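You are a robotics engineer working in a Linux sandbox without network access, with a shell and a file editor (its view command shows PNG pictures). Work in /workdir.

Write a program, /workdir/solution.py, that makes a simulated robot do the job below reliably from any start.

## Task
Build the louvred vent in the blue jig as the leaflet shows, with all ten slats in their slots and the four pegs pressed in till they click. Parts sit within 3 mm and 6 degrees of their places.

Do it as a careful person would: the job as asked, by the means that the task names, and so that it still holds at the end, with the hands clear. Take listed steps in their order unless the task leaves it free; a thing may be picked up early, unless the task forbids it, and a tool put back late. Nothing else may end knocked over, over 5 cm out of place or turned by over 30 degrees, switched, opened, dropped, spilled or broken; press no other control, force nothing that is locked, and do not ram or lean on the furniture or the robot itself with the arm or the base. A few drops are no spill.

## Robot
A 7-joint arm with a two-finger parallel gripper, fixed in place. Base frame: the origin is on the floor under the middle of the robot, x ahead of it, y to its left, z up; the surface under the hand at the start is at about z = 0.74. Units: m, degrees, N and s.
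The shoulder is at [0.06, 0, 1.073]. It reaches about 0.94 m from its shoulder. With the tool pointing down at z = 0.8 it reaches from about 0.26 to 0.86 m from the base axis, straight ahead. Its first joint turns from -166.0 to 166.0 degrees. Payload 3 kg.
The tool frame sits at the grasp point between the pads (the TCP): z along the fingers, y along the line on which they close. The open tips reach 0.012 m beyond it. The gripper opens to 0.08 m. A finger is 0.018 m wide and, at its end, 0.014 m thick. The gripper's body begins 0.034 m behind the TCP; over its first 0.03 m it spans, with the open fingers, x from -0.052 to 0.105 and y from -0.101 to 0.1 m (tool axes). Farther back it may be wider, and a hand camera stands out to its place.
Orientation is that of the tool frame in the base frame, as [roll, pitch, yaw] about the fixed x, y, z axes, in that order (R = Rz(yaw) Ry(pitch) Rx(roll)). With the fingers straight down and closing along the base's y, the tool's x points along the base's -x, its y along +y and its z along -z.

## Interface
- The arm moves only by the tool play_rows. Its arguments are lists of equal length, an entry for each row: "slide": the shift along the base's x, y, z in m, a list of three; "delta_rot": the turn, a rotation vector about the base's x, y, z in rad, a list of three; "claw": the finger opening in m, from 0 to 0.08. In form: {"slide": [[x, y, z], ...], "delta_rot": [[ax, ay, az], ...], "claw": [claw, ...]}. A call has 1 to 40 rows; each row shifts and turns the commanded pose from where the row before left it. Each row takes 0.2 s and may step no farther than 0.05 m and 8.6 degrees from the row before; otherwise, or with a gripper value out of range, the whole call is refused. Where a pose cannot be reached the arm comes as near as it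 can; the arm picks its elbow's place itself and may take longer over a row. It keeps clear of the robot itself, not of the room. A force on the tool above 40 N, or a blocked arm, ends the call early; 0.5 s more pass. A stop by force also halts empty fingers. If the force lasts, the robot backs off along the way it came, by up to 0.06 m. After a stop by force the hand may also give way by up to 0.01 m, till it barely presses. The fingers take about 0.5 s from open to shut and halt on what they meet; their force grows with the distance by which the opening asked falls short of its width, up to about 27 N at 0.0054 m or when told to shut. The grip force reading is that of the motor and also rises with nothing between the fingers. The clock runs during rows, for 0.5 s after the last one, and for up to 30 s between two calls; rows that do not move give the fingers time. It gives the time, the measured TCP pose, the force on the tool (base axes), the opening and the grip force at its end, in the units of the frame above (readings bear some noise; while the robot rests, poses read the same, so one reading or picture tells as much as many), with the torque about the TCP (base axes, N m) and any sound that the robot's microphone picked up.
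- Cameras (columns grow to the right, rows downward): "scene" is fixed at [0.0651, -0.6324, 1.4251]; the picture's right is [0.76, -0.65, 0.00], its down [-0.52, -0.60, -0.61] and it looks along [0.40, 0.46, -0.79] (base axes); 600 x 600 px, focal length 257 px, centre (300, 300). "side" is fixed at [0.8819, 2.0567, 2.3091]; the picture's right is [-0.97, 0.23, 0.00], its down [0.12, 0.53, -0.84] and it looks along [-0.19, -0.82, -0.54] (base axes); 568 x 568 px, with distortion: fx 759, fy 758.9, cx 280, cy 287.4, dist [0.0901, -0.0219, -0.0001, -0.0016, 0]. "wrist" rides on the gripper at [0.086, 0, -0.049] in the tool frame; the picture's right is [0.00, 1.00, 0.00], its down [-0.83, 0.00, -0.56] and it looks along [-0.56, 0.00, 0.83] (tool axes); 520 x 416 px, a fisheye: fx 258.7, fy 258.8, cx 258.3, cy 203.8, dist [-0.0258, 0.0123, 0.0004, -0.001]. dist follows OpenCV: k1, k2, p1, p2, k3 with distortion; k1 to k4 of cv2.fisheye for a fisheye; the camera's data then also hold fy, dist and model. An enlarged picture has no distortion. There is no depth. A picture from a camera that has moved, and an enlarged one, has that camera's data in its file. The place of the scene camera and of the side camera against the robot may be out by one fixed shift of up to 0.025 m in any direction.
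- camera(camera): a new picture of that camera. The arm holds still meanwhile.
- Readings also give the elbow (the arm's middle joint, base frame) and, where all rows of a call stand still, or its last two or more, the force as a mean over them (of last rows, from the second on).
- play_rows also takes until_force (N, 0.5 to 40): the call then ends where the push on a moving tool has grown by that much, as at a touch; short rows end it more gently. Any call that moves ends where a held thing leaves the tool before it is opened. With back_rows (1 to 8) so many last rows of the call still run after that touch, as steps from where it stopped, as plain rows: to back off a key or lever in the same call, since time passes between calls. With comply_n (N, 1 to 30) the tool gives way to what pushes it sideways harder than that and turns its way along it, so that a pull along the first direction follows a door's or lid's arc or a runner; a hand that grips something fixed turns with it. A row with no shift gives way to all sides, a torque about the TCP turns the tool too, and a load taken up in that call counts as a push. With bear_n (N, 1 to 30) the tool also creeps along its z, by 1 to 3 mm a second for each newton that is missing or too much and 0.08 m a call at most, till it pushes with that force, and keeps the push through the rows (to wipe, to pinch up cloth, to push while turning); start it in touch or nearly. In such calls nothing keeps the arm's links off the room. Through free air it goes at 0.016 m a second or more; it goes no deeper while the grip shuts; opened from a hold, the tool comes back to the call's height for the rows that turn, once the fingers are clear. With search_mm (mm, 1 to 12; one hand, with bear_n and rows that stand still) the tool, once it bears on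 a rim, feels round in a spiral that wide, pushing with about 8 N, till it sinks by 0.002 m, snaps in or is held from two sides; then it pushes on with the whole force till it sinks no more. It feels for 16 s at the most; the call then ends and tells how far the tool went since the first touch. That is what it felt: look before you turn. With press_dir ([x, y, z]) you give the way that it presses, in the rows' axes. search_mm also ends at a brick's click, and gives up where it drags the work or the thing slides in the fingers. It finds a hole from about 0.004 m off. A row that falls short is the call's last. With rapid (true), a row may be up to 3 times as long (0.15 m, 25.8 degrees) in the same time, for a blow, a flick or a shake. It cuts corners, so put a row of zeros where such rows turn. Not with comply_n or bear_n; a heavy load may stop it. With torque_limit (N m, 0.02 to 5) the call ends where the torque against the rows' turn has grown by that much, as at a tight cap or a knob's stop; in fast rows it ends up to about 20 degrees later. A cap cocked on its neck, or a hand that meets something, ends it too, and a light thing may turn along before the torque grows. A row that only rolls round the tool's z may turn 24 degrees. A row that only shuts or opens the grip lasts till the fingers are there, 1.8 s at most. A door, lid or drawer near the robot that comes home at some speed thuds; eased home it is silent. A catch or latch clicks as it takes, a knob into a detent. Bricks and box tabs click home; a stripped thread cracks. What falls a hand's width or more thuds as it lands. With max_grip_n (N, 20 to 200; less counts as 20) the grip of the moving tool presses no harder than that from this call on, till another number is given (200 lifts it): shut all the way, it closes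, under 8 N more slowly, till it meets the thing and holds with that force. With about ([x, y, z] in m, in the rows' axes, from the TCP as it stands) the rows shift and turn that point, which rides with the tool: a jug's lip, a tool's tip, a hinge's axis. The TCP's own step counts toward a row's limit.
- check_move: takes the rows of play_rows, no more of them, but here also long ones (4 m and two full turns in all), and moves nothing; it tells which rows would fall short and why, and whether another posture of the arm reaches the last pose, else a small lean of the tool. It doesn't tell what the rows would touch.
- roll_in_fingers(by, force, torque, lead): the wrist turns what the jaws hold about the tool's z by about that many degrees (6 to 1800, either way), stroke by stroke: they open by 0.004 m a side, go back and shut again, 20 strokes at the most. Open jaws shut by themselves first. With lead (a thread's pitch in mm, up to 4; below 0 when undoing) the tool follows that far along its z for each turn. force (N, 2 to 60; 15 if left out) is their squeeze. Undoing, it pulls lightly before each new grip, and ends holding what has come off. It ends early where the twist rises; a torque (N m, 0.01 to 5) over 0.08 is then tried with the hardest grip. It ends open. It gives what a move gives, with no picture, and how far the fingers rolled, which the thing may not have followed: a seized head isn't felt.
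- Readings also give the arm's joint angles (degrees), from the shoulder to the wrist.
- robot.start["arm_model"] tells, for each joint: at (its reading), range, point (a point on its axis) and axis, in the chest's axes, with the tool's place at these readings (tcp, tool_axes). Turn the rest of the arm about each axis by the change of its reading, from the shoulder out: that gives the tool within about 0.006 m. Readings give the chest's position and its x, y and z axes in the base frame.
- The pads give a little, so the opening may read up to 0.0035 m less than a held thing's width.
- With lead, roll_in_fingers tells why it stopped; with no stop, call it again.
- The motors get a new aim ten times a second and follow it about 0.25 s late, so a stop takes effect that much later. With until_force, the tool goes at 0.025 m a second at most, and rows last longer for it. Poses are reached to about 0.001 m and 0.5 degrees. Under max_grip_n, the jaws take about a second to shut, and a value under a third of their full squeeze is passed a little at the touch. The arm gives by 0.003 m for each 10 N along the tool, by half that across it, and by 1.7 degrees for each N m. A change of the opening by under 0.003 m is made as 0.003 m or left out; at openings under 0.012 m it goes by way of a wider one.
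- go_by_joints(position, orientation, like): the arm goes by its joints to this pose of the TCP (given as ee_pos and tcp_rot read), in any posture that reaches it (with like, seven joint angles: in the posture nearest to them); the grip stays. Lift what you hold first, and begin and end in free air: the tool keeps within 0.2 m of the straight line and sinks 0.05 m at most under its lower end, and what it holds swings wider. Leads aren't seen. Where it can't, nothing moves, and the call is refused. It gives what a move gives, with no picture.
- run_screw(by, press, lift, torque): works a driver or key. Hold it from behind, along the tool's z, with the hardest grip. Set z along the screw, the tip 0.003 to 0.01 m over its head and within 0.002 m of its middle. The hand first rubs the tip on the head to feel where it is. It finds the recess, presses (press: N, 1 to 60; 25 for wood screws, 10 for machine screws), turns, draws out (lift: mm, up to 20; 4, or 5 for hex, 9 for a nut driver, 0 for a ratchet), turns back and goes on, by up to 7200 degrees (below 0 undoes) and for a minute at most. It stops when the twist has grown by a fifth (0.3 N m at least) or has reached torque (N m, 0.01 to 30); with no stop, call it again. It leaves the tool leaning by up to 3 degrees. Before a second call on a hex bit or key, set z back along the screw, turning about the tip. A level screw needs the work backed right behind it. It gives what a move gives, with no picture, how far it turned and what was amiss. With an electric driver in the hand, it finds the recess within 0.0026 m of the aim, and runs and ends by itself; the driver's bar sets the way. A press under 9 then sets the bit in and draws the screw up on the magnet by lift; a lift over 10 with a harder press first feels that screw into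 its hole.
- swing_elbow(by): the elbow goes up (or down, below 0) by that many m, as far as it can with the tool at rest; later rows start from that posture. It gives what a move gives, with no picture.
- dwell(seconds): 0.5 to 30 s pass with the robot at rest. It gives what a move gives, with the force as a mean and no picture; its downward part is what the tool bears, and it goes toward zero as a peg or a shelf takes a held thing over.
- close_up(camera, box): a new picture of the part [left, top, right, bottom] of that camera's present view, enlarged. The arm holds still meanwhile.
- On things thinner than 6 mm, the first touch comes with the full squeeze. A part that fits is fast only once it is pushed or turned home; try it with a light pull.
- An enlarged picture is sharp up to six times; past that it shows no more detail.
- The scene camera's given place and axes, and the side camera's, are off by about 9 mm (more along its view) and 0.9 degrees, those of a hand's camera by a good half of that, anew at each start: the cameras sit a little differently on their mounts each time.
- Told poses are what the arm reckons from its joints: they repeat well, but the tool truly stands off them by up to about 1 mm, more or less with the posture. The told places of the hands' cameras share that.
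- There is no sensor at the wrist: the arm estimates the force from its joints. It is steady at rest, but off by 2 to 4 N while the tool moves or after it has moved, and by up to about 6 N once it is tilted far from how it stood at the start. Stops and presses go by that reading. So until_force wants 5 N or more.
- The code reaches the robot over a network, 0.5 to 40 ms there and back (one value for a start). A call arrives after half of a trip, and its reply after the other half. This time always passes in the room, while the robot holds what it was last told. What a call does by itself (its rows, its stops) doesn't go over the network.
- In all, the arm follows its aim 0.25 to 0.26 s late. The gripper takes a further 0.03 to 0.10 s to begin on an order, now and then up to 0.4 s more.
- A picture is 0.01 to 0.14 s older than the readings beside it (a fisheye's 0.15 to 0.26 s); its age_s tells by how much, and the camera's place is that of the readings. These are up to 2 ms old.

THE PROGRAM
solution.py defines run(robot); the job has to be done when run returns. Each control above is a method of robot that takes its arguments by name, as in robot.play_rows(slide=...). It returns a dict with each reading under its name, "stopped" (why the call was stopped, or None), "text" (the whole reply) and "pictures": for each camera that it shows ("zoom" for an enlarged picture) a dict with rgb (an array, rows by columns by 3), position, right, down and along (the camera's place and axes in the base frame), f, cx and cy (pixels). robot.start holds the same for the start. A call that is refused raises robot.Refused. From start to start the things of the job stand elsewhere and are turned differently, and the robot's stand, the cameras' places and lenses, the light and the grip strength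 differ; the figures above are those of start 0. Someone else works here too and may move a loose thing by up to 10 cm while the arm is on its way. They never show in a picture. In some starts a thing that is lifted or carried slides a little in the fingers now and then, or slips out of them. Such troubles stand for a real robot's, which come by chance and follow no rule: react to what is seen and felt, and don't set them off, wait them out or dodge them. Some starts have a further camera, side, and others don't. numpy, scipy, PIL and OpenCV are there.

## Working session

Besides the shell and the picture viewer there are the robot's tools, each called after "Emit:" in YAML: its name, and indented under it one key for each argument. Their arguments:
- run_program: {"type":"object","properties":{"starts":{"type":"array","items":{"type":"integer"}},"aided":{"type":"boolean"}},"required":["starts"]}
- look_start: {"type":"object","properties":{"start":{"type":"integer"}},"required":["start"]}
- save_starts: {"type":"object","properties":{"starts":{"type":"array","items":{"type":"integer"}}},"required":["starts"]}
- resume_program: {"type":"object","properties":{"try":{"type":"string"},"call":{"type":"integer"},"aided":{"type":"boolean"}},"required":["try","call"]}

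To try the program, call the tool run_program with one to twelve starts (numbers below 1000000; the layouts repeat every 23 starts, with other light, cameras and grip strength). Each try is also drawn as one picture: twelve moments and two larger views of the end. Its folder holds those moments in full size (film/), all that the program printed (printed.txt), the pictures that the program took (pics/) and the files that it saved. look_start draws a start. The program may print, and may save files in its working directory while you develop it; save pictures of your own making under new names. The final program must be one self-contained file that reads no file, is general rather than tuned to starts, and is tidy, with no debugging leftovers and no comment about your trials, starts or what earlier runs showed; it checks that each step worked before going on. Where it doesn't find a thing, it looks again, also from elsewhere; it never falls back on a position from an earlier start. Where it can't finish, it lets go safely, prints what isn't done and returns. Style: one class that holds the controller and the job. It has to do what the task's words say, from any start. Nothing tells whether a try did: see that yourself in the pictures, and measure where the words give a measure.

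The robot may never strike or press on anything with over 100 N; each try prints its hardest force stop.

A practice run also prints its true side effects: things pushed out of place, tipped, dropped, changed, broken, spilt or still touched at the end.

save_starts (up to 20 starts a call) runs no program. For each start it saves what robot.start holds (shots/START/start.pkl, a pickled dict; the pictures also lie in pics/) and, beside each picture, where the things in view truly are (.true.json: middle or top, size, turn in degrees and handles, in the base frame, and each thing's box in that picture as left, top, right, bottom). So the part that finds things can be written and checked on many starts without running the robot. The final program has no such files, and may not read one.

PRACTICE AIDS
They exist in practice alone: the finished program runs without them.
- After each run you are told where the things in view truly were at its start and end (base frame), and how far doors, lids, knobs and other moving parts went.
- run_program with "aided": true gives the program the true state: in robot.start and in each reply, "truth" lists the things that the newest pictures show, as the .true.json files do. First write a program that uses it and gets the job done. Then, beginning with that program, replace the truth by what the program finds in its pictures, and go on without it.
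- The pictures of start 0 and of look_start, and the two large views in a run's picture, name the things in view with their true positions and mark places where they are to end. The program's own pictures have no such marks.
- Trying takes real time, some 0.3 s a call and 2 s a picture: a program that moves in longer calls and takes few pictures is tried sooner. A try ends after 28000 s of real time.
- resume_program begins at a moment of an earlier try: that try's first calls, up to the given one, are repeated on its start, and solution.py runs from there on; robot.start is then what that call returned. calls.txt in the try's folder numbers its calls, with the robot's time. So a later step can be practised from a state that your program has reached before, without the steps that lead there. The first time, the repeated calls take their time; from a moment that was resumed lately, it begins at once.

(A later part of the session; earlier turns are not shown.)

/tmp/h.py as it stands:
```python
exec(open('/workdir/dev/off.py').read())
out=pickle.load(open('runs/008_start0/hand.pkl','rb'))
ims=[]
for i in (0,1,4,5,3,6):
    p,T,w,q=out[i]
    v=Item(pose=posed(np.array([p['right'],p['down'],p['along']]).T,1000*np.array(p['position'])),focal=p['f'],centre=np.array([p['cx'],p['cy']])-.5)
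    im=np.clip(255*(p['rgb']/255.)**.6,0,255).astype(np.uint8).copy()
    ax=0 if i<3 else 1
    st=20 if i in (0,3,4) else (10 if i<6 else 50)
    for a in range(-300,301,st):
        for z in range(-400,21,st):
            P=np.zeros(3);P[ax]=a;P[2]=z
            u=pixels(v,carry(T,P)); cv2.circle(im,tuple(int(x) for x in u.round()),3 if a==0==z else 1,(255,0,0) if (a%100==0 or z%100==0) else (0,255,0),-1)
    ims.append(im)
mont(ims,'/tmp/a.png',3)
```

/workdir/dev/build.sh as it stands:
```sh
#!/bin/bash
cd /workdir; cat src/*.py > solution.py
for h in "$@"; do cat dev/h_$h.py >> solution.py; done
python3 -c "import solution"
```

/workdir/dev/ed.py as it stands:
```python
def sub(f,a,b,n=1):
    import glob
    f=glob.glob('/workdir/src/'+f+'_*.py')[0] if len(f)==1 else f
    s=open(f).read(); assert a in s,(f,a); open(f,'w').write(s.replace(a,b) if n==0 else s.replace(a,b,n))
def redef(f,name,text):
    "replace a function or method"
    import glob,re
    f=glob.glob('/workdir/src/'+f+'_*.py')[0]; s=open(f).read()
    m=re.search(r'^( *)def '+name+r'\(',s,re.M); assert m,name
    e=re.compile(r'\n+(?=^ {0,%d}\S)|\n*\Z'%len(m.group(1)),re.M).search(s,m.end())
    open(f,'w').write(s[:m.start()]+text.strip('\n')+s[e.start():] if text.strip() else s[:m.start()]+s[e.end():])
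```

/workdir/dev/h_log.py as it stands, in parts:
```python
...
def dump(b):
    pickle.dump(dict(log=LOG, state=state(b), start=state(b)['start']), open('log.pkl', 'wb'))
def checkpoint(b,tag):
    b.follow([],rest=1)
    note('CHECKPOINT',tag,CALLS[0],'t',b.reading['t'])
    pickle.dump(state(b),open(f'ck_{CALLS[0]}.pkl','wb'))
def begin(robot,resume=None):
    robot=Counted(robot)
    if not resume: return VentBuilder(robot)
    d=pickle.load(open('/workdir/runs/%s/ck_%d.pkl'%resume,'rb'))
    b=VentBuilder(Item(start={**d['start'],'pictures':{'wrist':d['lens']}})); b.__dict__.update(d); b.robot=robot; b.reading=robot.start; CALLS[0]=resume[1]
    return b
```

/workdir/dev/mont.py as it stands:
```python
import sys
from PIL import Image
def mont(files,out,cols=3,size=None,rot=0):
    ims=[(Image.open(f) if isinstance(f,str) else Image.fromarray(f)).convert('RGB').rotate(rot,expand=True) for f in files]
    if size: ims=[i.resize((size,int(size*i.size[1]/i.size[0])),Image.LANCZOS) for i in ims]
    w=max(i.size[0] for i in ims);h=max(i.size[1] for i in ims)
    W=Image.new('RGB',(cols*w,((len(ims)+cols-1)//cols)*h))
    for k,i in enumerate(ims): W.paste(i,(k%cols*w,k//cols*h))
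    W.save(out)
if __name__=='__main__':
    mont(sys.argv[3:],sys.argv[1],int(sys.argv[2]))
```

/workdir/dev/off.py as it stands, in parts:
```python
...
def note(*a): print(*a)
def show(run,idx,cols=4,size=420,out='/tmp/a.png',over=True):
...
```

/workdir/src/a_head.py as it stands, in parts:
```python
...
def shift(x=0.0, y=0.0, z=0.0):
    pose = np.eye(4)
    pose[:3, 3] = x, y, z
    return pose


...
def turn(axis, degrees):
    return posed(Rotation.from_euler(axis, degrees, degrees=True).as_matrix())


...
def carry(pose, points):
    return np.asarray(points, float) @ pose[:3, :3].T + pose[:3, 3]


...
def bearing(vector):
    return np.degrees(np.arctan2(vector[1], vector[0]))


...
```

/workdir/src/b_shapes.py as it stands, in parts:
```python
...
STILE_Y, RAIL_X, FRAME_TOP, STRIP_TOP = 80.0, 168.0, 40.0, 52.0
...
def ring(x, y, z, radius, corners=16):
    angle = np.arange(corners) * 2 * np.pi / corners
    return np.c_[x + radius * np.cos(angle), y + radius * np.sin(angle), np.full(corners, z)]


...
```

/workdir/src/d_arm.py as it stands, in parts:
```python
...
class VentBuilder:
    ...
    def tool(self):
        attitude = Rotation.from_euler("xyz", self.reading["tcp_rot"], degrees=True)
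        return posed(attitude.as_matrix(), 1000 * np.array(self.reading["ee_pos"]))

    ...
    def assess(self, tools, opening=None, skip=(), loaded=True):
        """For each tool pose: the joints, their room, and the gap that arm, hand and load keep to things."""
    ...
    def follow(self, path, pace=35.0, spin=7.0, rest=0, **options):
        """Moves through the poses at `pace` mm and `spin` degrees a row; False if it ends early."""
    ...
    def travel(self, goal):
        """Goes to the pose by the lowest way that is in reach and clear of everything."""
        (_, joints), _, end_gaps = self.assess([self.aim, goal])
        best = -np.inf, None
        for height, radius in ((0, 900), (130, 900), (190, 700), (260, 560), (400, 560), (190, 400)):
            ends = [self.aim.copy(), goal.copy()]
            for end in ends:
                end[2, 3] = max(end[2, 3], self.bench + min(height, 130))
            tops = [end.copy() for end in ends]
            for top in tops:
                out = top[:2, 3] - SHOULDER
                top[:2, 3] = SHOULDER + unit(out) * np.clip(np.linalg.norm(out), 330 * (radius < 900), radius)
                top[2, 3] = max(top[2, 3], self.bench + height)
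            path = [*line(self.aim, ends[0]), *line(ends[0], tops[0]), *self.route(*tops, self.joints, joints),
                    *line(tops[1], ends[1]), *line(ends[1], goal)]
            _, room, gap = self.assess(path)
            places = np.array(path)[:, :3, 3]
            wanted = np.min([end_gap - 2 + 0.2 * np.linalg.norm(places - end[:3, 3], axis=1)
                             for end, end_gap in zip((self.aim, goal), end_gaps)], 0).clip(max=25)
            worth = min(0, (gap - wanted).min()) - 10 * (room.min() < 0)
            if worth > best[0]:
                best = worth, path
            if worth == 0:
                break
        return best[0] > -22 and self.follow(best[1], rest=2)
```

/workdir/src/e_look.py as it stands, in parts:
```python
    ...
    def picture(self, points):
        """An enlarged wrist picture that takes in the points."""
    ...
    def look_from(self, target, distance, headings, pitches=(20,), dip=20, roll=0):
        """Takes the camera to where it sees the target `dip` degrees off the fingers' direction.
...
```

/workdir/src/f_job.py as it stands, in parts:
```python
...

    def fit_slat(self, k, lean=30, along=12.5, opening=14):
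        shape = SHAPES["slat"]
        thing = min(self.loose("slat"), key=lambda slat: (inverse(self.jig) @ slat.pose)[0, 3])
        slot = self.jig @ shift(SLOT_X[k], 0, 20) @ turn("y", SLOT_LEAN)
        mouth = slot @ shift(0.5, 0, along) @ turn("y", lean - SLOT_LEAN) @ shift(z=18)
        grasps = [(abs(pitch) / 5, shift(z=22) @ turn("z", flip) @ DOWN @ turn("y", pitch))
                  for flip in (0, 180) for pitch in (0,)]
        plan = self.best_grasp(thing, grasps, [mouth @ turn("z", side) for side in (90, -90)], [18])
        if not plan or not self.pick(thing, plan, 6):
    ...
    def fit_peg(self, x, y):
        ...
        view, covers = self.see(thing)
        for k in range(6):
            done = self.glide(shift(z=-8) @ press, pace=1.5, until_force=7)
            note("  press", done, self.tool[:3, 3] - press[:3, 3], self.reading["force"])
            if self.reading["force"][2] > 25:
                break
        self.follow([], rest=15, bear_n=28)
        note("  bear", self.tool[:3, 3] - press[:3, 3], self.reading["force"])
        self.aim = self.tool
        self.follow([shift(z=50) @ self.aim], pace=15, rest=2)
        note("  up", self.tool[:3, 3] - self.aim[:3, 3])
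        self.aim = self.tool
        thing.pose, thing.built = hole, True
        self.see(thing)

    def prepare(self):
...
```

Emit:
resume_program:
  try: "011_start0"
  call: 352
  aided: true

```text
start 0: the program crashed; ended at 676 s after 83 calls; force stops 1, the hardest at 47 N; side effects: none; picture: runs/014_start0/film.png
truly, at the start (base frame, m): near louvre stile middle [0.467, 0.048, 0.76], turned 177.0 degrees; dovetailed rail middle [0.508, 0.239, 0.76], turned 1.0 degrees; cover strip middle [0.297, -0.226, 0.746], turned -92.0 degrees; louvre slat middle [0.293, 0.237, 0.77], turned 148.0 degrees; louvre slat middle [0.323, 0.223, 0.77], turned 148.0 degrees; louvre slat middle [0.353, 0.209, 0.77], turned 148.0 degrees; louvre slat middle [0.383, 0.195, 0.77], turned 148.0 degrees; louvre slat middle [0.413, 0.181, 0.77], turned 148.0 degrees; far louvre stile middle [0.55, -0.461, 0.76], turned -2.0 degrees; dovetailed rail middle [0.486, -0.599, 0.76], turned -5.0 degrees; cover strip middle [0.614, -0.212, 0.746], turned 87.0 degrees; louvre slat middle [0.287, -0.632, 0.77], turned 0.0 degrees; louvre slat middle [0.32, -0.631, 0.77], turned 0.0 degrees; louvre slat middle [0.352, -0.629, 0.77], turned 0.0 degrees; louvre slat middle [0.385, -0.628, 0.77], turned 0.0 degrees; louvre slat middle [0.418, -0.626, 0.77], turned 0.0 degrees
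truly, at the end (base frame, m): near louvre stile middle [0.365, -0.209, 0.769], turned -90.0 degrees; dovetailed rail middle [0.445, -0.042, 0.769], turned 90.0 degrees; cover strip middle [0.365, -0.209, 0.795], turned 90.0 degrees; louvre slat middle [0.444, -0.083, 0.769], turned 90.0 degrees; louvre slat middle [0.445, -0.111, 0.769], turned 90.0 degrees; louvre slat middle [0.445, -0.139, 0.769], turned 90.0 degrees; louvre slat middle [0.445, -0.167, 0.769], turned 90.0 degrees; louvre slat middle [0.444, -0.195, 0.769], turned 90.0 degrees; far louvre stile middle [0.525, -0.209, 0.769], turned -90.0 degrees; dovetailed rail middle [0.446, -0.378, 0.769], turned -90.0 degrees; cover strip middle [0.525, -0.209, 0.795], turned -90.0 degrees; louvre slat middle [0.444, -0.335, 0.769], turned 90.0 degrees; louvre slat middle [0.445, -0.279, 0.769], turned 90.0 degrees; louvre slat middle [0.446, -0.307, 0.769], turned 90.0 degrees; louvre slat middle [0.445, -0.251, 0.769], turned 90.0 degrees; louvre slat middle [0.444, -0.223, 0.769], turned 90.0 degrees
Traceback (most recent call last):
  File "solution.py", line 1127, in run
    for x,y in ((-1,-1),(1,1),(1,-1),(-1,1)): b.fit_peg(x,y)
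                                              ~~~~~~~~~^^^^^
  File "solution.py", line 1026, in fit_peg
    plan, thing = min((p for p in plans if p[0]), key=lambda p: p[0].cost)
                  ~~~^^^^^^^^^^^^^^^^^^^^^^^^^^^^^^^^^^^^^^^^^^^^^^^^^^^^^
ValueError: min() iterable argument is empty
```

```bash
cd /workdir; cat runs/014_start0/notes.txt | head -70
```

```text
[354] pick strip share 1.0 (0.32 0.18 0 -0 0 0.03) 46.0 5.34 0.5 (0 0 21.3 0 0 0)
[359]   grip 29.0 (0.06 0.09 0.11 0.12 0.15 -0.29) [-1.3, -0.4, 0.5]
[361]   in hand 1 0.92 (0.03 0.18 -0.33 -0.02 -0.18 0.27) 29.0
[364]   in hand 2 0.88 (-0.23 0.1 -0.4 -0.01 -0.17 0.22) 29.0
[364]   above (0 -0.24 -0.23 -0.02 0.15 -0.28) [-1.4, -1.5, -1.0] (-25 5.4 -8.7 161.1 3.9 13.7 52.3)
[365]   down True (-0.1 0.16 0.37 0.08 0.15 -0.28) [-3.9, 0.0, 3.8] [0.17, -0.06, -0.01]
[368]   placed 3 0.96 (1.12 0.13 -0.57 -0.08 0.01 0.12)
[370] pick strip share 0.87 (0.83 -0.14 0 -0 0 0.13) 46.0 38.33 2.36 (0 0 17.5 0 0 0)
[376]   grip 29.0 (0.15 0.7 -0.72 0.12 0.05 0.01) [0.5, -0.5, -0.1]
[378]   in hand 5 0.87 (-1.07 0.17 0.19 -0 -0.07 0.02) 29.0
[382]   in hand 6 0.94 (0.78 0.07 0.23 -0.02 -0.08 0.02) 29.0
[385]   above (-0.07 -0.54 0.11 -0.12 0.15 0.22) [-0.9, -0.5, -2.2] (-13.8 21.2 -9.6 135 8.8 24.2 59.5)
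[386]   down True (-0.77 0.26 -0.89 -0.02 0.05 0.22) [-3.1, 1.4, 5.6] [0.01, -0.01, -0.03]
[389]   placed 7 0.95 (0.05 0.13 0.24 0.03 -0.07 -0.25)
[390] CHECKPOINT strips 390 t 592.5
[392] hole 8 0.86 (335.15 -0.22 -12.6 -0.85 -0.63 -12.55)
[392] [None, -9, None, None]
[394] pick peg share 0.99 (0.05 0.56 0.47 0.33 0 -0.03) 30 17.67 1.78 (-5.94 0 8.7 0 -60 0)
[403]   grip 14.9 (0.71 -0.19 -0.26 -0.03 0.27 0.19) [-1.0, 0.1, 4.5]
[405]   in hand 10 0.85 (0.06 0.13 -0.42 -0.06 -0.5 0.09) 14.9
[412]   in hand 11 0.87 (0.14 0.22 -0.16 -0.05 -0.54 0.06) 14.9
[412]   above (-0.21 0.31 0.21 -0.03 0.14 -0.17) [-1.3, -0.7, 2.4] (-7.7 19.2 13.2 135.2 -23.9 85.4 -187.3)
[413]       > stopped in row 18: force
[413]   down False (0.1 -0.51 3.28) [-2.5, -1.9, 2.1] [0.13, -0.53, 0.54]
[414]   in hand 12 0.38 (-1.04 0.18 0.16 -0.02 0.63 0.01) 14.9
[425]       > stopped in row 17: force
[425]   press False (0.86 0.35 19.38) [0.3, 1.2, 1.7]
[426]       > stopped in row 4: force
[426]   press False (0.26 -0.05 18.88) [-0.3, 0.8, -1.7]
[427]       > stopped in row 3: force
[427]   press False (0.16 0.35 18.48) [-0.5, 1.3, -2.4]
[428]       > stopped in row 3: force
[428]   press False (0.66 0.25 18.48) [-0.5, 2.2, -1.5]
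[429]       > stopped in row 3: force
[429]   press False (-0.24 0.05 18.48) [-1.2, -1.8, -0.7]
[430]       > stopped in row 3: force
[430]   press False (0.56 -0.05 18.38) [-1.1, -0.2, 1.1]
[431]       > stops so far: 1, the hardest at 47 N / stopped in row 6: the force on the tool passed its limit at 47 N (the readings are from after the stop); the commanded pose is now the measured one
[431]   bear (0.16 0.25 9.58) [0.1, 0.0, 1.0]
[432]       > stops so far: 1, the hardest at 47 N
[432]   up (1 0.7 0.3)
[434]       > stops so far: 1, the hardest at 47 N
[435] hole 16 0.77 (-0.45 -0.64 -11.56 -336.45 0.99 -11.96)
[435] [None, None, None]
```

```bash
cd /workdir; python3 - <<'E'
exec(open('/workdir/dev/off.py').read())
show('014_start0',[8,9,11,12,13,14,15,16],over=False,size=400)
E
```

```text
(no output)
```

View /tmp/a.png

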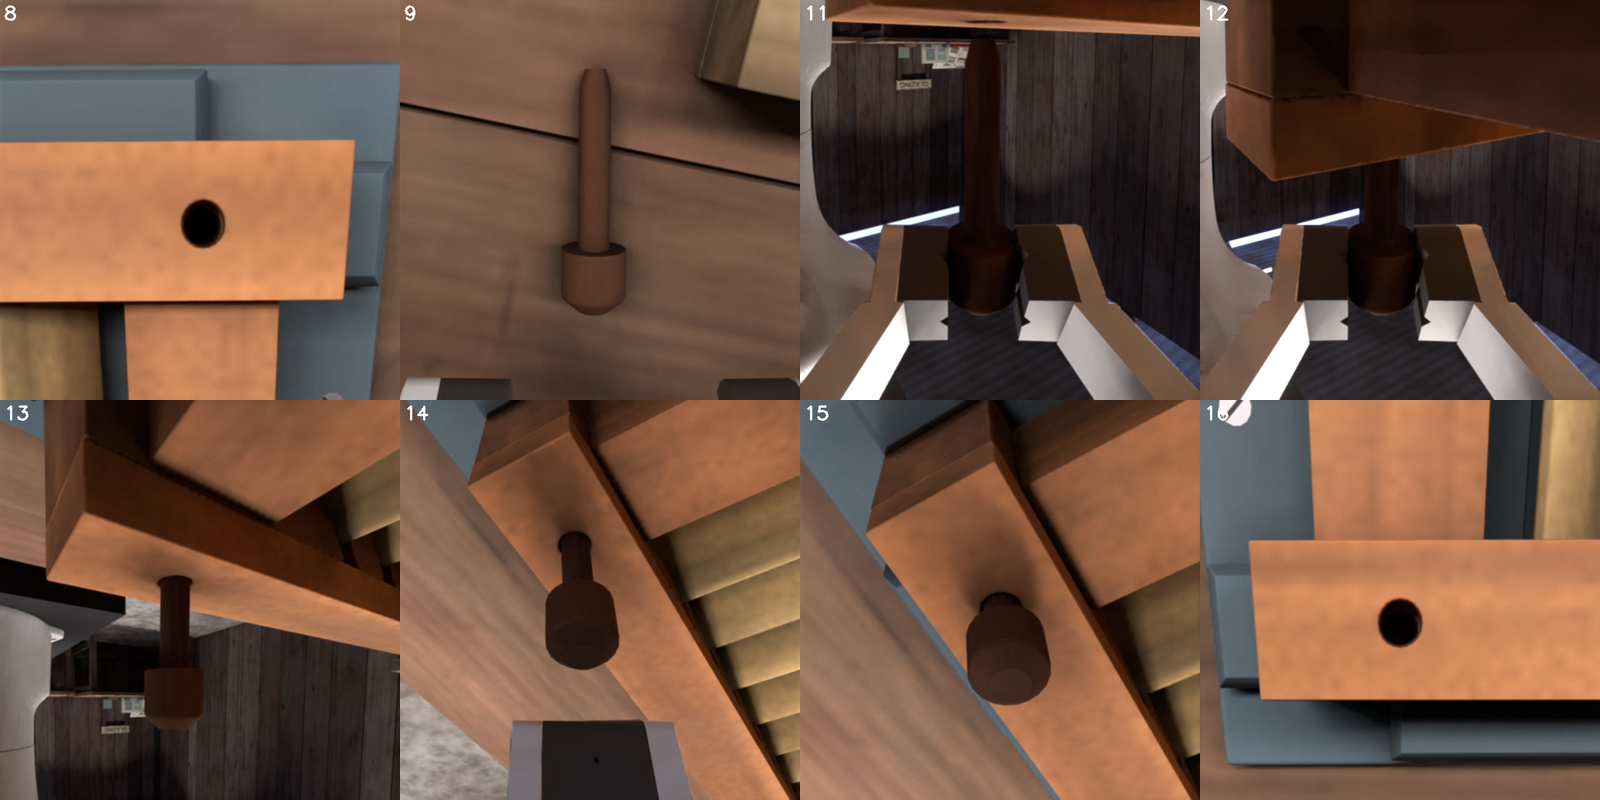

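```bash
cd /workdir; cat > dev/h_t.py <<'E'

def run(robot):
    b = begin(robot,('014_start0',390))
    try:
        b.aim=b.tool; b.opening=0
        z0=b.jig[2,3]+80
        b.follow([shift(z=z0+25-b.aim[2,3])@b.aim],pace=10)
        for k in range(44):
            b.follow([shift(z=-1)@b.aim],pace=1,rest=1)
            note(b.aim[2,3]-z0,b.tool[2,3]-z0,b.reading['force'])
            if b.reading['force'][2]>34: break
        b.follow([shift(z=50)@b.aim],pace=10,rest=2)
        b.picture(carry(b.jig,ring(-168,-80,56,25)))
    finally:
        dump(b)
E
dev/build.sh log t; rm -f notes.txt
```

```text
(no output)
```

Emit:
resume_program:
  try: "014_start0"
  call: 423

```text
start 0: the program ran to its end; ended at 691 s after 36 calls; force stops 0; side effects: none; picture: runs/015_start0/film.png
truly, at the start (base frame, m): near louvre stile middle [0.467, 0.048, 0.76], turned 177.0 degrees; dovetailed rail middle [0.508, 0.239, 0.76], turned 1.0 degrees; cover strip middle [0.297, -0.226, 0.746], turned -92.0 degrees; louvre slat middle [0.293, 0.237, 0.77], turned 148.0 degrees; louvre slat middle [0.323, 0.223, 0.77], turned 148.0 degrees; louvre slat middle [0.353, 0.209, 0.77], turned 148.0 degrees; louvre slat middle [0.383, 0.195, 0.77], turned 148.0 degrees; louvre slat middle [0.413, 0.181, 0.77], turned 148.0 degrees; far louvre stile middle [0.55, -0.461, 0.76], turned -2.0 degrees; dovetailed rail middle [0.486, -0.599, 0.76], turned -5.0 degrees; cover strip middle [0.614, -0.212, 0.746], turned 87.0 degrees; louvre slat middle [0.287, -0.632, 0.77], turned 0.0 degrees; louvre slat middle [0.32, -0.631, 0.77], turned 0.0 degrees; louvre slat middle [0.352, -0.629, 0.77], turned 0.0 degrees; louvre slat middle [0.385, -0.628, 0.77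], turned 0.0 degrees; louvre slat middle [0.418, -0.626, 0.77], turned 0.0 degrees
truly, at the end (base frame, m): near louvre stile middle [0.365, -0.209, 0.769], turned -90.0 degrees; dovetailed rail middle [0.445, -0.042, 0.769], turned 90.0 degrees; cover strip middle [0.365, -0.209, 0.795], turned 90.0 degrees; louvre slat middle [0.444, -0.083, 0.769], turned 90.0 degrees; louvre slat middle [0.445, -0.111, 0.769], turned 90.0 degrees; louvre slat middle [0.445, -0.139, 0.769], turned 90.0 degrees; louvre slat middle [0.446, -0.167, 0.769], turned 90.0 degrees; louvre slat middle [0.445, -0.195, 0.769], turned 90.0 degrees; far louvre stile middle [0.525, -0.209, 0.769], turned -90.0 degrees; dovetailed rail middle [0.446, -0.378, 0.769], turned -90.0 degrees; cover strip middle [0.525, -0.209, 0.795], turned -90.0 degrees; louvre slat middle [0.444, -0.335, 0.769], turned 90.0 degrees; louvre slat middle [0.445, -0.279, 0.769], turned 90.0 degrees; louvre slat middle [0.446, -0.307, 0.769], turned 90.0 degrees; louvre slat middle [0.445, -0.251, 0.769], turned 90.0 degrees; louvre slat middle [0.444, -0.223, 0.769], turned 90.0 degrees
```

```bash
cd /workdir; cut -d' ' -f2- runs/015_start0/notes.txt | head -70
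```

```text
24.0 23.86 [-1.0, -0.3, 1.0]
23.0 22.86 [-0.9, 0.4, -1.0]
22.0 22.36 [-0.8, 0.7, 2.2]
21.0 20.86 [-1.2, 0.5, 3.4]
20.0 20.86 [-1.3, 0.6, 2.8]
19.0 19.86 [-1.0, 1.0, 2.9]
18.0 19.06 [-1.5, 1.6, 5.8]
17.0 18.56 [-1.6, 1.2, 7.2]
16.0 18.36 [-1.8, 1.5, 9.2]
15.0 17.96 [-1.5, 1.3, 10.7]
14.0 17.76 [-1.5, 0.4, 12.0]
13.0 17.46 [-2.2, 0.3, 12.9]
12.0 14.26 [-0.6, 0.7, 10.2]
11.0 14.16 [-0.6, 0.3, 9.8]
10.0 12.86 [0.1, 0.2, 10.1]
9.0 12.16 [-1.3, -0.1, 9.5]
8.0 10.96 [-1.0, 0.8, 10.1]
7.0 10.06 [-0.5, 1.2, 8.6]
6.0 8.36 [-1.0, 0.2, 9.4]
5.0 8.06 [0.0, 1.2, 8.6]
4.0 6.26 [-1.5, 1.4, 9.3]
3.0 5.16 [-0.7, 2.2, 9.7]
2.0 4.16 [-1.0, 1.4, 10.6]
1.0 2.86 [-0.9, 1.5, 10.1]
0.0 2.66 [-0.6, 1.8, 10.7]
-1.0 1.26 [-0.5, 0.0, 10.2]
      > heard: snap
-2.0 0.06 [-0.1, 1.3, 9.7]
-3.0 -0.64 [-0.7, 0.8, 11.1]
-4.0 -0.64 [-2.2, 1.1, 15.6]
-5.0 -0.74 [-3.7, 1.0, 19.6]
-6.0 -0.74 [-5.7, 1.1, 24.1]
-7.0 -0.84 [-7.3, 1.1, 28.8]
-8.0 -0.84 [-9.8, 0.8, 34.2]
```

```bash
cd /workdir
python3 - <<'E'
exec(open('dev/ed.py').read())
sub('d','''        (_, joints), _, end_gaps = self.assess([self.aim, goal])
''','''        (posture, joints), (room, _), end_gaps = self.assess([self.aim, goal])
        if room >= 0 and end_gaps[0] > 35 and np.abs(posture - self.joints).max() > 25:
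            attitude = Rotation.from_matrix(self.aim[:3, :3]).as_euler("xyz", degrees=True)
            note("posture", self.joints, posture)
            self.reading = self.robot.go_by_joints(position=(self.aim[:3, 3] / 1000).tolist(),
                                                   orientation=attitude.tolist(), like=posture.tolist())
''')
sub('d','''                self.aim = self.tool
                return False
''','''                self.aim = self.tool
                if self.held and "force" not in (self.reading["stopped"] or "force"):
                    raise RuntimeError("lost")
                return False
''')
sub('f','along=12.5','along=15')
open('dev/h_t.py','w').write('''
def run(robot):
    b = begin(robot)
    def attempt(f,*a):
        try: f(*a); return True
        except RuntimeError as e:
            note('FAILED',e,b.width,b.tool[:3,3],b.reading['t']); print('FAILED',f.__name__,a[0],e)
            if b.held:
                t=b.held; b.held=None; checkpoint(b,'lost'); b.things=[x for x in b.things if x is not t]
                p=b.tool[:3,3].copy(); p[2]=b.bench; b.opening=60
                b.look_from(p,330,[bearing(p)]); b.picture(carry(shift(*p),ring(0,0,0,220)))
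            return False
    try:
        b.prepare(); note([(t.kind,round(float(getattr(t,'score',0)),2)) for t in b.things if t.kind[-3:] in('ile','peg')],len(b.things)); checkpoint(b,'prepared')
        if not attempt(b.lay,"near stile", b.jig@shift(0,-STILE_Y-.3)): return
        if not attempt(b.lay,"far stile", b.jig@shift(0,STILE_Y+.3)): return
        for x in (-1,1): attempt(b.lay,"rail", b.jig@shift(x*RAIL_X)@turn('z',90))
        checkpoint(b,'rails')
        for k in range(10): attempt(b.fit_slat,k)
        checkpoint(b,'slats')
        for y in (-1,1): attempt(b.lay,"strip", b.jig@shift(0,y*STILE_Y,40))
        checkpoint(b,'strips')
    finally:
        dump(b)
''')
E
dev/build.sh log t; rm -f notes.txt
```

```text
(no output)
```

Emit:
run_program:
  starts: [2,4,6,8,9,10]
  aided: true

```text
start 2: the program ran to its end; ended at 597 s after 411 calls; force stops 0; side effects: none; picture: runs/016_start2/film.png
truly, at the start (base frame, m): near louvre stile middle [0.501, 0.186, 0.76], turned 0.0 degrees; dovetailed rail middle [0.651, 0.382, 0.76], turned -96.0 degrees; cover strip middle [0.34, -0.046, 0.746], turned -89.0 degrees; louvre slat middle [0.355, 0.322, 0.77], turned 180.0 degrees; louvre slat middle [0.387, 0.329, 0.77], turned 180.0 degrees; louvre slat middle [0.419, 0.337, 0.77], turned 180.0 degrees; louvre slat middle [0.451, 0.345, 0.77], turned 180.0 degrees; louvre slat middle [0.483, 0.353, 0.77], turned 180.0 degrees; far louvre stile middle [0.52, -0.382, 0.76], turned 0.0 degrees; dovetailed rail middle [0.638, -0.605, 0.76], turned -86.0 degrees; cover strip middle [0.74, -0.062, 0.746], turned 91.0 degrees; louvre slat middle [0.356, -0.509, 0.77], turned -145.0 degrees; louvre slat middle [0.389,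 -0.505, 0.77], turned -145.0 degrees; louvre slat middle [0.422, -0.501, 0.77], turned -145.0 degrees; louvre slat middle [0.454, -0.497, 0.77], turned -145.0 degrees; louvre slat middle [0.487, -0.492, 0.77], turned -145.0 degrees
truly, at the end (base frame, m): near louvre stile middle [0.415, -0.109, 0.769], turned -90.0 degrees; dovetailed rail middle [0.494, 0.058, 0.769], turned -90.0 degrees; cover strip middle [0.416, -0.111, 0.795], turned -90.0 degrees; louvre slat middle [0.494, -0.095, 0.769], turned 90.0 degrees; louvre slat middle [0.494, -0.067, 0.769], turned 90.0 degrees; louvre slat middle [0.494, -0.039, 0.769], turned 90.0 degrees; louvre slat middle [0.495, -0.011, 0.769], turned 90.0 degrees; louvre slat middle [0.494, 0.017, 0.769], turned 90.0 degrees; far louvre stile middle [0.575, -0.11, 0.769], turned -90.0 degrees; dovetailed rail middle [0.494, -0.278, 0.769], turned -90.0 degrees; cover strip middle [0.575, -0.109, 0.795], turned 90.0 degrees; louvre slat middle [0.494, -0.235, 0.769], turned 90.0 degrees; louvre slat middle [0.494, -0.207, 0.769], turned 90.0 degrees; louvre slat middle [0.494, -0.179, 0.769], turned 90.0 degrees; louvre slat middle [0.495, -0.151, 0.769], turned 90.0 degrees; louvre slat middle [0.494, -0.123, 0.769], turned 90.0 degrees

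start 4: the program ran to its end; ended at 582 s after 394 calls; force stops 0; side effects: none; picture: runs/016_start4/film.png
truly, at the start (base frame, m): near louvre stile middle [0.47, 0.162, 0.76], turned 180.0 degrees; dovetailed rail middle [0.501, 0.332, 0.76], turned 6.0 degrees; cover strip middle [0.263, -0.091, 0.746], turned -91.0 degrees; louvre slat middle [0.27, 0.281, 0.77], turned 90.0 degrees; louvre slat middle [0.303, 0.279, 0.77], turned 90.0 degrees; louvre slat middle [0.336, 0.276, 0.77], turned 90.0 degrees; louvre slat middle [0.369, 0.274, 0.77], turned 90.0 degrees; louvre slat middle [0.402, 0.271, 0.77], turned 90.0 degrees; far louvre stile middle [0.435, -0.376, 0.76], turned 2.0 degrees; dovetailed rail middle [0.497, -0.605, 0.76], turned 168.0 degrees; cover strip middle [0.631, -0.123, 0.746], turned -93.0 degrees; louvre slat middle [0.287, -0.492, 0.77], turned 180.0 degrees; louvre slat middle [0.32, -0.491, 0.77], turned 180.0 degrees; louvre slat middle [0.353, -0.491, 0.77], turned 180.0 degrees; louvre slat middle [0.386, -0.49, 0.77], turned 180.0 degrees; louvre slat middle [0.419, -0.49, 0.77], turned 180.0 degrees
truly, at the end (base frame, m): near louvre stile middle [0.365, -0.109, 0.769], turned -90.0 degrees; dovetailed rail middle [0.445, 0.058, 0.769], turned 90.0 degrees; cover strip middle [0.263, -0.091, 0.746], turned -91.0 degrees; louvre slat middle [0.445, 0.017, 0.769], turned 90.0 degrees; louvre slat middle [0.444, -0.011, 0.769], turned 90.0 degrees; louvre slat middle [0.444, -0.052, 0.785], turned 116.0 degrees; louvre slat middle [0.444, -0.067, 0.769], turned 90.0 degrees; louvre slat middle [0.445, -0.095, 0.769], turned 90.0 degrees; far louvre stile middle [0.525, -0.109, 0.769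], turned -90.0 degrees; dovetailed rail middle [0.445, -0.278, 0.769], turned 90.0 degrees; cover strip middle [0.523, -0.108, 0.795], turned 90.0 degrees; louvre slat middle [0.445, -0.207, 0.769], turned 90.0 degrees; louvre slat middle [0.445, -0.235, 0.769], turned 90.0 degrees; louvre slat middle [0.444, -0.179, 0.769], turned 90.0 degrees; louvre slat middle [0.445, -0.123, 0.769], turned 90.0 degrees; louvre slat middle [0.445, -0.151, 0.769], turned 90.0 degrees
FAILED lay strip pick

start 6: the program ran to its end; ended at 572 s after 396 calls; force stops 0; side effects: none; picture: runs/016_start6/film.png
truly, at the start (base frame, m): near louvre stile middle [0.52, 0.157, 0.76], turned -180.0 degrees; dovetailed rail middle [0.537, 0.329, 0.76], turned -13.0 degrees; cover strip middle [0.353, -0.12, 0.746], turned 90.0 degrees; louvre slat middle [0.317, 0.315, 0.77], turned 176.0 degrees; louvre slat middle [0.35, 0.319, 0.77], turned 176.0 degrees; louvre slat middle [0.382, 0.324, 0.77], turned 180.0 degrees; louvre slat middle [0.415, 0.328, 0.77], turned 176.0 degrees; louvre slat middle [0.448, 0.333, 0.77], turned 176.0 degrees; far louvre stile middle [0.556, -0.386, 0.76], turned -1.0 degrees; dovetailed rail middle [0.557, -0.558, 0.76], turned 1.0 degrees; cover strip middle [0.64, -0.118, 0.746], turned -88.0 degrees; louvre slat middle [0.348, -0.495, 0.77], turned 180.0 degrees; louvre slat middle [0.379, -0.507, 0.77], turned 180.0 degrees; louvre slat middle [0.409, -0.52, 0.77], turned 180.0 degrees; louvre slat middle [0.44, -0.532, 0.77], turned 180.0 degrees; louvre slat middle [0.47, -0.545, 0.77], turned 180.0 degrees
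truly, at the end (base frame, m): near louvre stile middle [0.415, -0.109, 0.769], turned -90.0 degrees; dovetailed rail middle [0.496, 0.058, 0.769], turned -90.0 degrees; cover strip middle [0.415, -0.111, 0.795], turned 90.0 degrees; louvre slat middle [0.495, -0.095, 0.769], turned 90.0 degrees; louvre slat middle [0.495, -0.067, 0.769], turned 90.0 degrees; louvre slat middle [0.495, -0.039, 0.769], turned 90.0 degrees; louvre slat middle [0.495, -0.011, 0.769], turned 90.0 degrees; louvre slat middle [0.496, 0.017, 0.769], turned 90.0 degrees; far louvre stile middle [0.575, -0.11, 0.769], turned -90.0 degrees; dovetailed rail middle [0.496, -0.278, 0.769], turned 90.0 degrees; cover strip middle [0.575, -0.111, 0.795], turned -90.0 degrees; louvre slat middle [0.495, -0.123, 0.769], turned 90.0 degrees; louvre slat middle [0.494, -0.151, 0.769], turned 90.0 degrees; louvre slat middle [0.495, -0.179, 0.769], turned 90.0 degrees; louvre slat middle [0.495, -0.207, 0.769], turned 90.0 degrees; louvre slat middle [0.495, -0.235, 0.769], turned 90.0 degrees

start 8: the program ran to its end; ended at 590 s after 404 calls; force stops 0; side effects: none; picture: runs/016_start8/film.png
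truly, at the start (base frame, m): near louvre stile middle [0.521, 0.081, 0.76], turned 180.0 degrees; dovetailed rail middle [0.506, 0.285, 0.76], turned 179.0 degrees; cover strip middle [0.354, -0.155, 0.746], turned -89.0 degrees; louvre slat middle [0.315, 0.235, 0.77], turned 143.0 degrees; louvre slat middle [0.348, 0.237, 0.77], turned 143.0 degrees; louvre slat middle [0.381, 0.239, 0.77], turned 143.0 degrees; louvre slat middle [0.414, 0.241, 0.77], turned 141.0 degrees; louvre slat middle [0.447, 0.243, 0.77], turned 143.0 degrees; far louvre stile middle [0.593, -0.423, 0.76], turned -7.0 degrees; dovetailed rail middle [0.606, -0.666, 0.76], turned -113.0 degrees; cover strip middle [0.655, -0.15, 0.746], turned -87.0 degrees; louvre slat middle [0.305, -0.583, 0.77], turned -159.0 degrees; louvre slat middle [0.338, -0.582, 0.77], turned -159.0 degrees; louvre slat middle [0.371, -0.582, 0.77], turned -159.0 degrees; louvre slat middle [0.404, -0.582, 0.77], turned -159.0 degrees; louvre slat middle [0.437, -0.581, 0.77], turned -159.0 degrees
truly, at the end (base frame, m): near louvre stile middle [0.415, -0.159, 0.769], turned -90.0 degrees; dovetailed rail middle [0.495, 0.008, 0.769], turned -90.0 degrees; cover strip middle [0.415, -0.162, 0.795], turned -90.0 degrees; louvre slat middle [0.495, -0.145, 0.769], turned 90.0 degrees; louvre slat middle [0.496, -0.117, 0.769], turned 90.0 degrees; louvre slat middle [0.495, -0.089, 0.769], turned 90.0 degrees; louvre slat middle [0.495, -0.061, 0.769], turned 90.0 degrees; louvre slat middle [0.496, -0.033, 0.769], turned 90.0 degrees; far louvre stile middle [0.575, -0.159, 0.769], turned -90.0 degrees; dovetailed rail middle [0.673, -0.65, 0.76], turned -112.0 degrees; cover strip middle [0.574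, -0.16, 0.795], turned -90.0 degrees; louvre slat middle [0.495, -0.285, 0.769], turned 90.0 degrees; louvre slat middle [0.495, -0.229, 0.769], turned 90.0 degrees; louvre slat middle [0.495, -0.257, 0.769], turned 90.0 degrees; louvre slat middle [0.495, -0.201, 0.769], turned 90.0 degrees; louvre slat middle [0.496, -0.173, 0.769], turned 90.0 degrees
FAILED lay rail pick

start 9: the program ran to its end; ended at 563 s after 374 calls; force stops 0; side effects: none; picture: runs/016_start9/film.png
truly, at the start (base frame, m): near louvre stile middle [0.518, 0.154, 0.76], turned 176.0 degrees; dovetailed rail middle [0.538, 0.295, 0.76], turned -11.0 degrees; cover strip middle [0.355, -0.091, 0.746], turned -91.0 degrees; louvre slat middle [0.316, 0.324, 0.77], turned 179.0 degrees; louvre slat middle [0.349, 0.322, 0.77], turned 179.0 degrees; louvre slat middle [0.382, 0.321, 0.77], turned 180.0 degrees; louvre slat middle [0.415, 0.319, 0.77], turned 178.0 degrees; louvre slat middle [0.448, 0.317, 0.77], turned 179.0 degrees; far louvre stile middle [0.559, -0.363, 0.76], turned 4.0 degrees; dovetailed rail middle [0.659, -0.625, 0.76], turned -88.0 degrees; cover strip middle [0.683, -0.113, 0.746], turned -90.0 degrees; louvre slat middle [0.313, -0.541, 0.77], turned 180.0 degrees; louvre slat middle [0.346, -0.543, 0.77], turned 180.0 degrees; louvre slat middle [0.379, -0.545, 0.77], turned 180.0 degrees; louvre slat middle [0.412, -0.546, 0.77], turned 180.0 degrees; louvre slat middle [0.445, -0.548, 0.77], turned 180.0 degrees
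truly, at the end (base frame, m): near louvre stile middle [0.415, -0.109, 0.769], turned -90.0 degrees; dovetailed rail middle [0.495, 0.058, 0.769], turned -90.0 degrees; cover strip middle [0.355, -0.091, 0.746], turned -91.0 degrees; louvre slat middle [0.495, 0.017, 0.769], turned 90.0 degrees; louvre slat middle [0.495, -0.011, 0.769], turned 90.0 degrees; louvre slat middle [0.494, -0.039, 0.769], turned 90.0 degrees; louvre slat middle [0.495, -0.067, 0.769], turned 90.0 degrees; louvre slat middle [0.495, -0.095, 0.769], turned 90.0 degrees; far louvre stile middle [0.575, -0.11, 0.769], turned -90.0 degrees; dovetailed rail middle [0.494, -0.278, 0.769], turned -90.0 degrees; cover strip middle [0.575, -0.111, 0.795], turned -90.0 degrees; louvre slat middle [0.494, -0.123, 0.769], turned 90.0 degrees; louvre slat middle [0.494, -0.151, 0.769], turned 90.0 degrees; louvre slat middle [0.494, -0.179, 0.769], turned 90.0 degrees; louvre slat middle [0.495, -0.207, 0.769], turned 90.0 degrees; louvre slat middle [0.494, -0.248, 0.785], turned 116.0 degrees
FAILED lay strip pick

start 10: the program ran to its end; ended at 527 s after 354 calls; force stops 0; side effects: none; picture: runs/016_start10/film.png
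truly, at the start (base frame, m): near louvre stile middle [0.553, 0.18, 0.76], turned -179.0 degrees; dovetailed rail middle [0.551, 0.363, 0.76], turned 0.0 degrees; cover strip middle [0.358, -0.06, 0.746], turned -89.0 degrees; louvre slat middle [0.323, 0.318, 0.77], turned 178.0 degrees; louvre slat middle [0.356, 0.32, 0.77], turned 178.0 degrees; louvre slat middle [0.389, 0.322, 0.77], turned 180.0 degrees; louvre slat middle [0.422, 0.323, 0.77], turned 177.0 degrees; louvre slat middle [0.455, 0.325, 0.77], turned 178.0 degrees; far louvre stile middle [0.503, -0.31, 0.76], turned 4.0 degrees; dovetailed rail middle [0.729, -0.566, 0.76], turned 160.0 degrees; cover strip middle [0.65, -0.057, 0.746], turned -85.0 degrees; louvre slat middle [0.331, -0.441, 0.77], turned -180.0 degrees; louvre slat middle [0.364, -0.441, 0.77], turned -180.0 degrees; louvre slat middle [0.397, -0.44, 0.77], turned -180.0 degrees; louvre slat middle [0.43, -0.44, 0.77], turned -180.0 degrees; louvre slat middle [0.463, -0.439, 0.77], turned -180.0 degrees
truly, at the end (base frame, m): near louvre stile middle [0.415, -0.059, 0.769], turned -90.0 degrees; dovetailed rail middle [0.495, 0.108, 0.769], turned 90.0 degrees; cover strip middle [0.358, -0.06, 0.746], turned -89.0 degrees; louvre slat middle [0.495, -0.045, 0.769], turned 90.0 degrees; louvre slat middle [0.494, -0.017, 0.769], turned 90.0 degrees; louvre slat middle [0.494, 0.011, 0.769], turned 90.0 degrees; louvre slat middle [0.494, 0.039, 0.769], turned 90.0 degrees; louvre slat middle [0.495, 0.067, 0.769], turned 90.0 degrees; far louvre stile middle [0.575, -0.06, 0.769], turned -90.0 degrees; dovetailed rail middle [0.729, -0.566, 0.76], turned 160.0 degrees; cover strip middle [0.576, -0.06, 0.795],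 turned -90.0 degrees; louvre slat middle [0.495, -0.185, 0.769], turned 90.0 degrees; louvre slat middle [0.495, -0.157, 0.769], turned 90.0 degrees; louvre slat middle [0.495, -0.129, 0.769], turned 90.0 degrees; louvre slat middle [0.494, -0.101, 0.769], turned 90.0 degrees; louvre slat middle [0.495, -0.073, 0.769], turned 90.0 degrees
FAILED lay rail pick
FAILED lay strip pick
```

```bash
cd /workdir; for d in runs/016_*; do echo $d; grep -E "FAILED|>" $d/notes.txt | grep -v ": force$" | cut -c1-220 | head -8; done
```

```text
runs/016_start10
[114] FAILED pick 44.1 (495.1 108.1 869.4) 196.6
[331] FAILED pick 14.1 (495 -246 866.7) 496.4
runs/016_start2
[121]       > out of reach, approached as far as the arm can: row 11 (row 11: the arm is stretched; short by 0.002 m and 3.0 degrees)
runs/016_start4
[369] FAILED pick 13.9 (444.9 -296.1 866.6) 542.4
runs/016_start6
runs/016_start8
[125] FAILED pick 52.0 (587.9 -657.5 829.2) 211.3
runs/016_start9
[125]       > out of reach, approached as far as the arm can: row 12 (row 12: the arm is stretched; short by 0.005 m and 6.0 degrees)
[350] FAILED pick 14.1 (495.6 -298.4 871.8) 533.1
```

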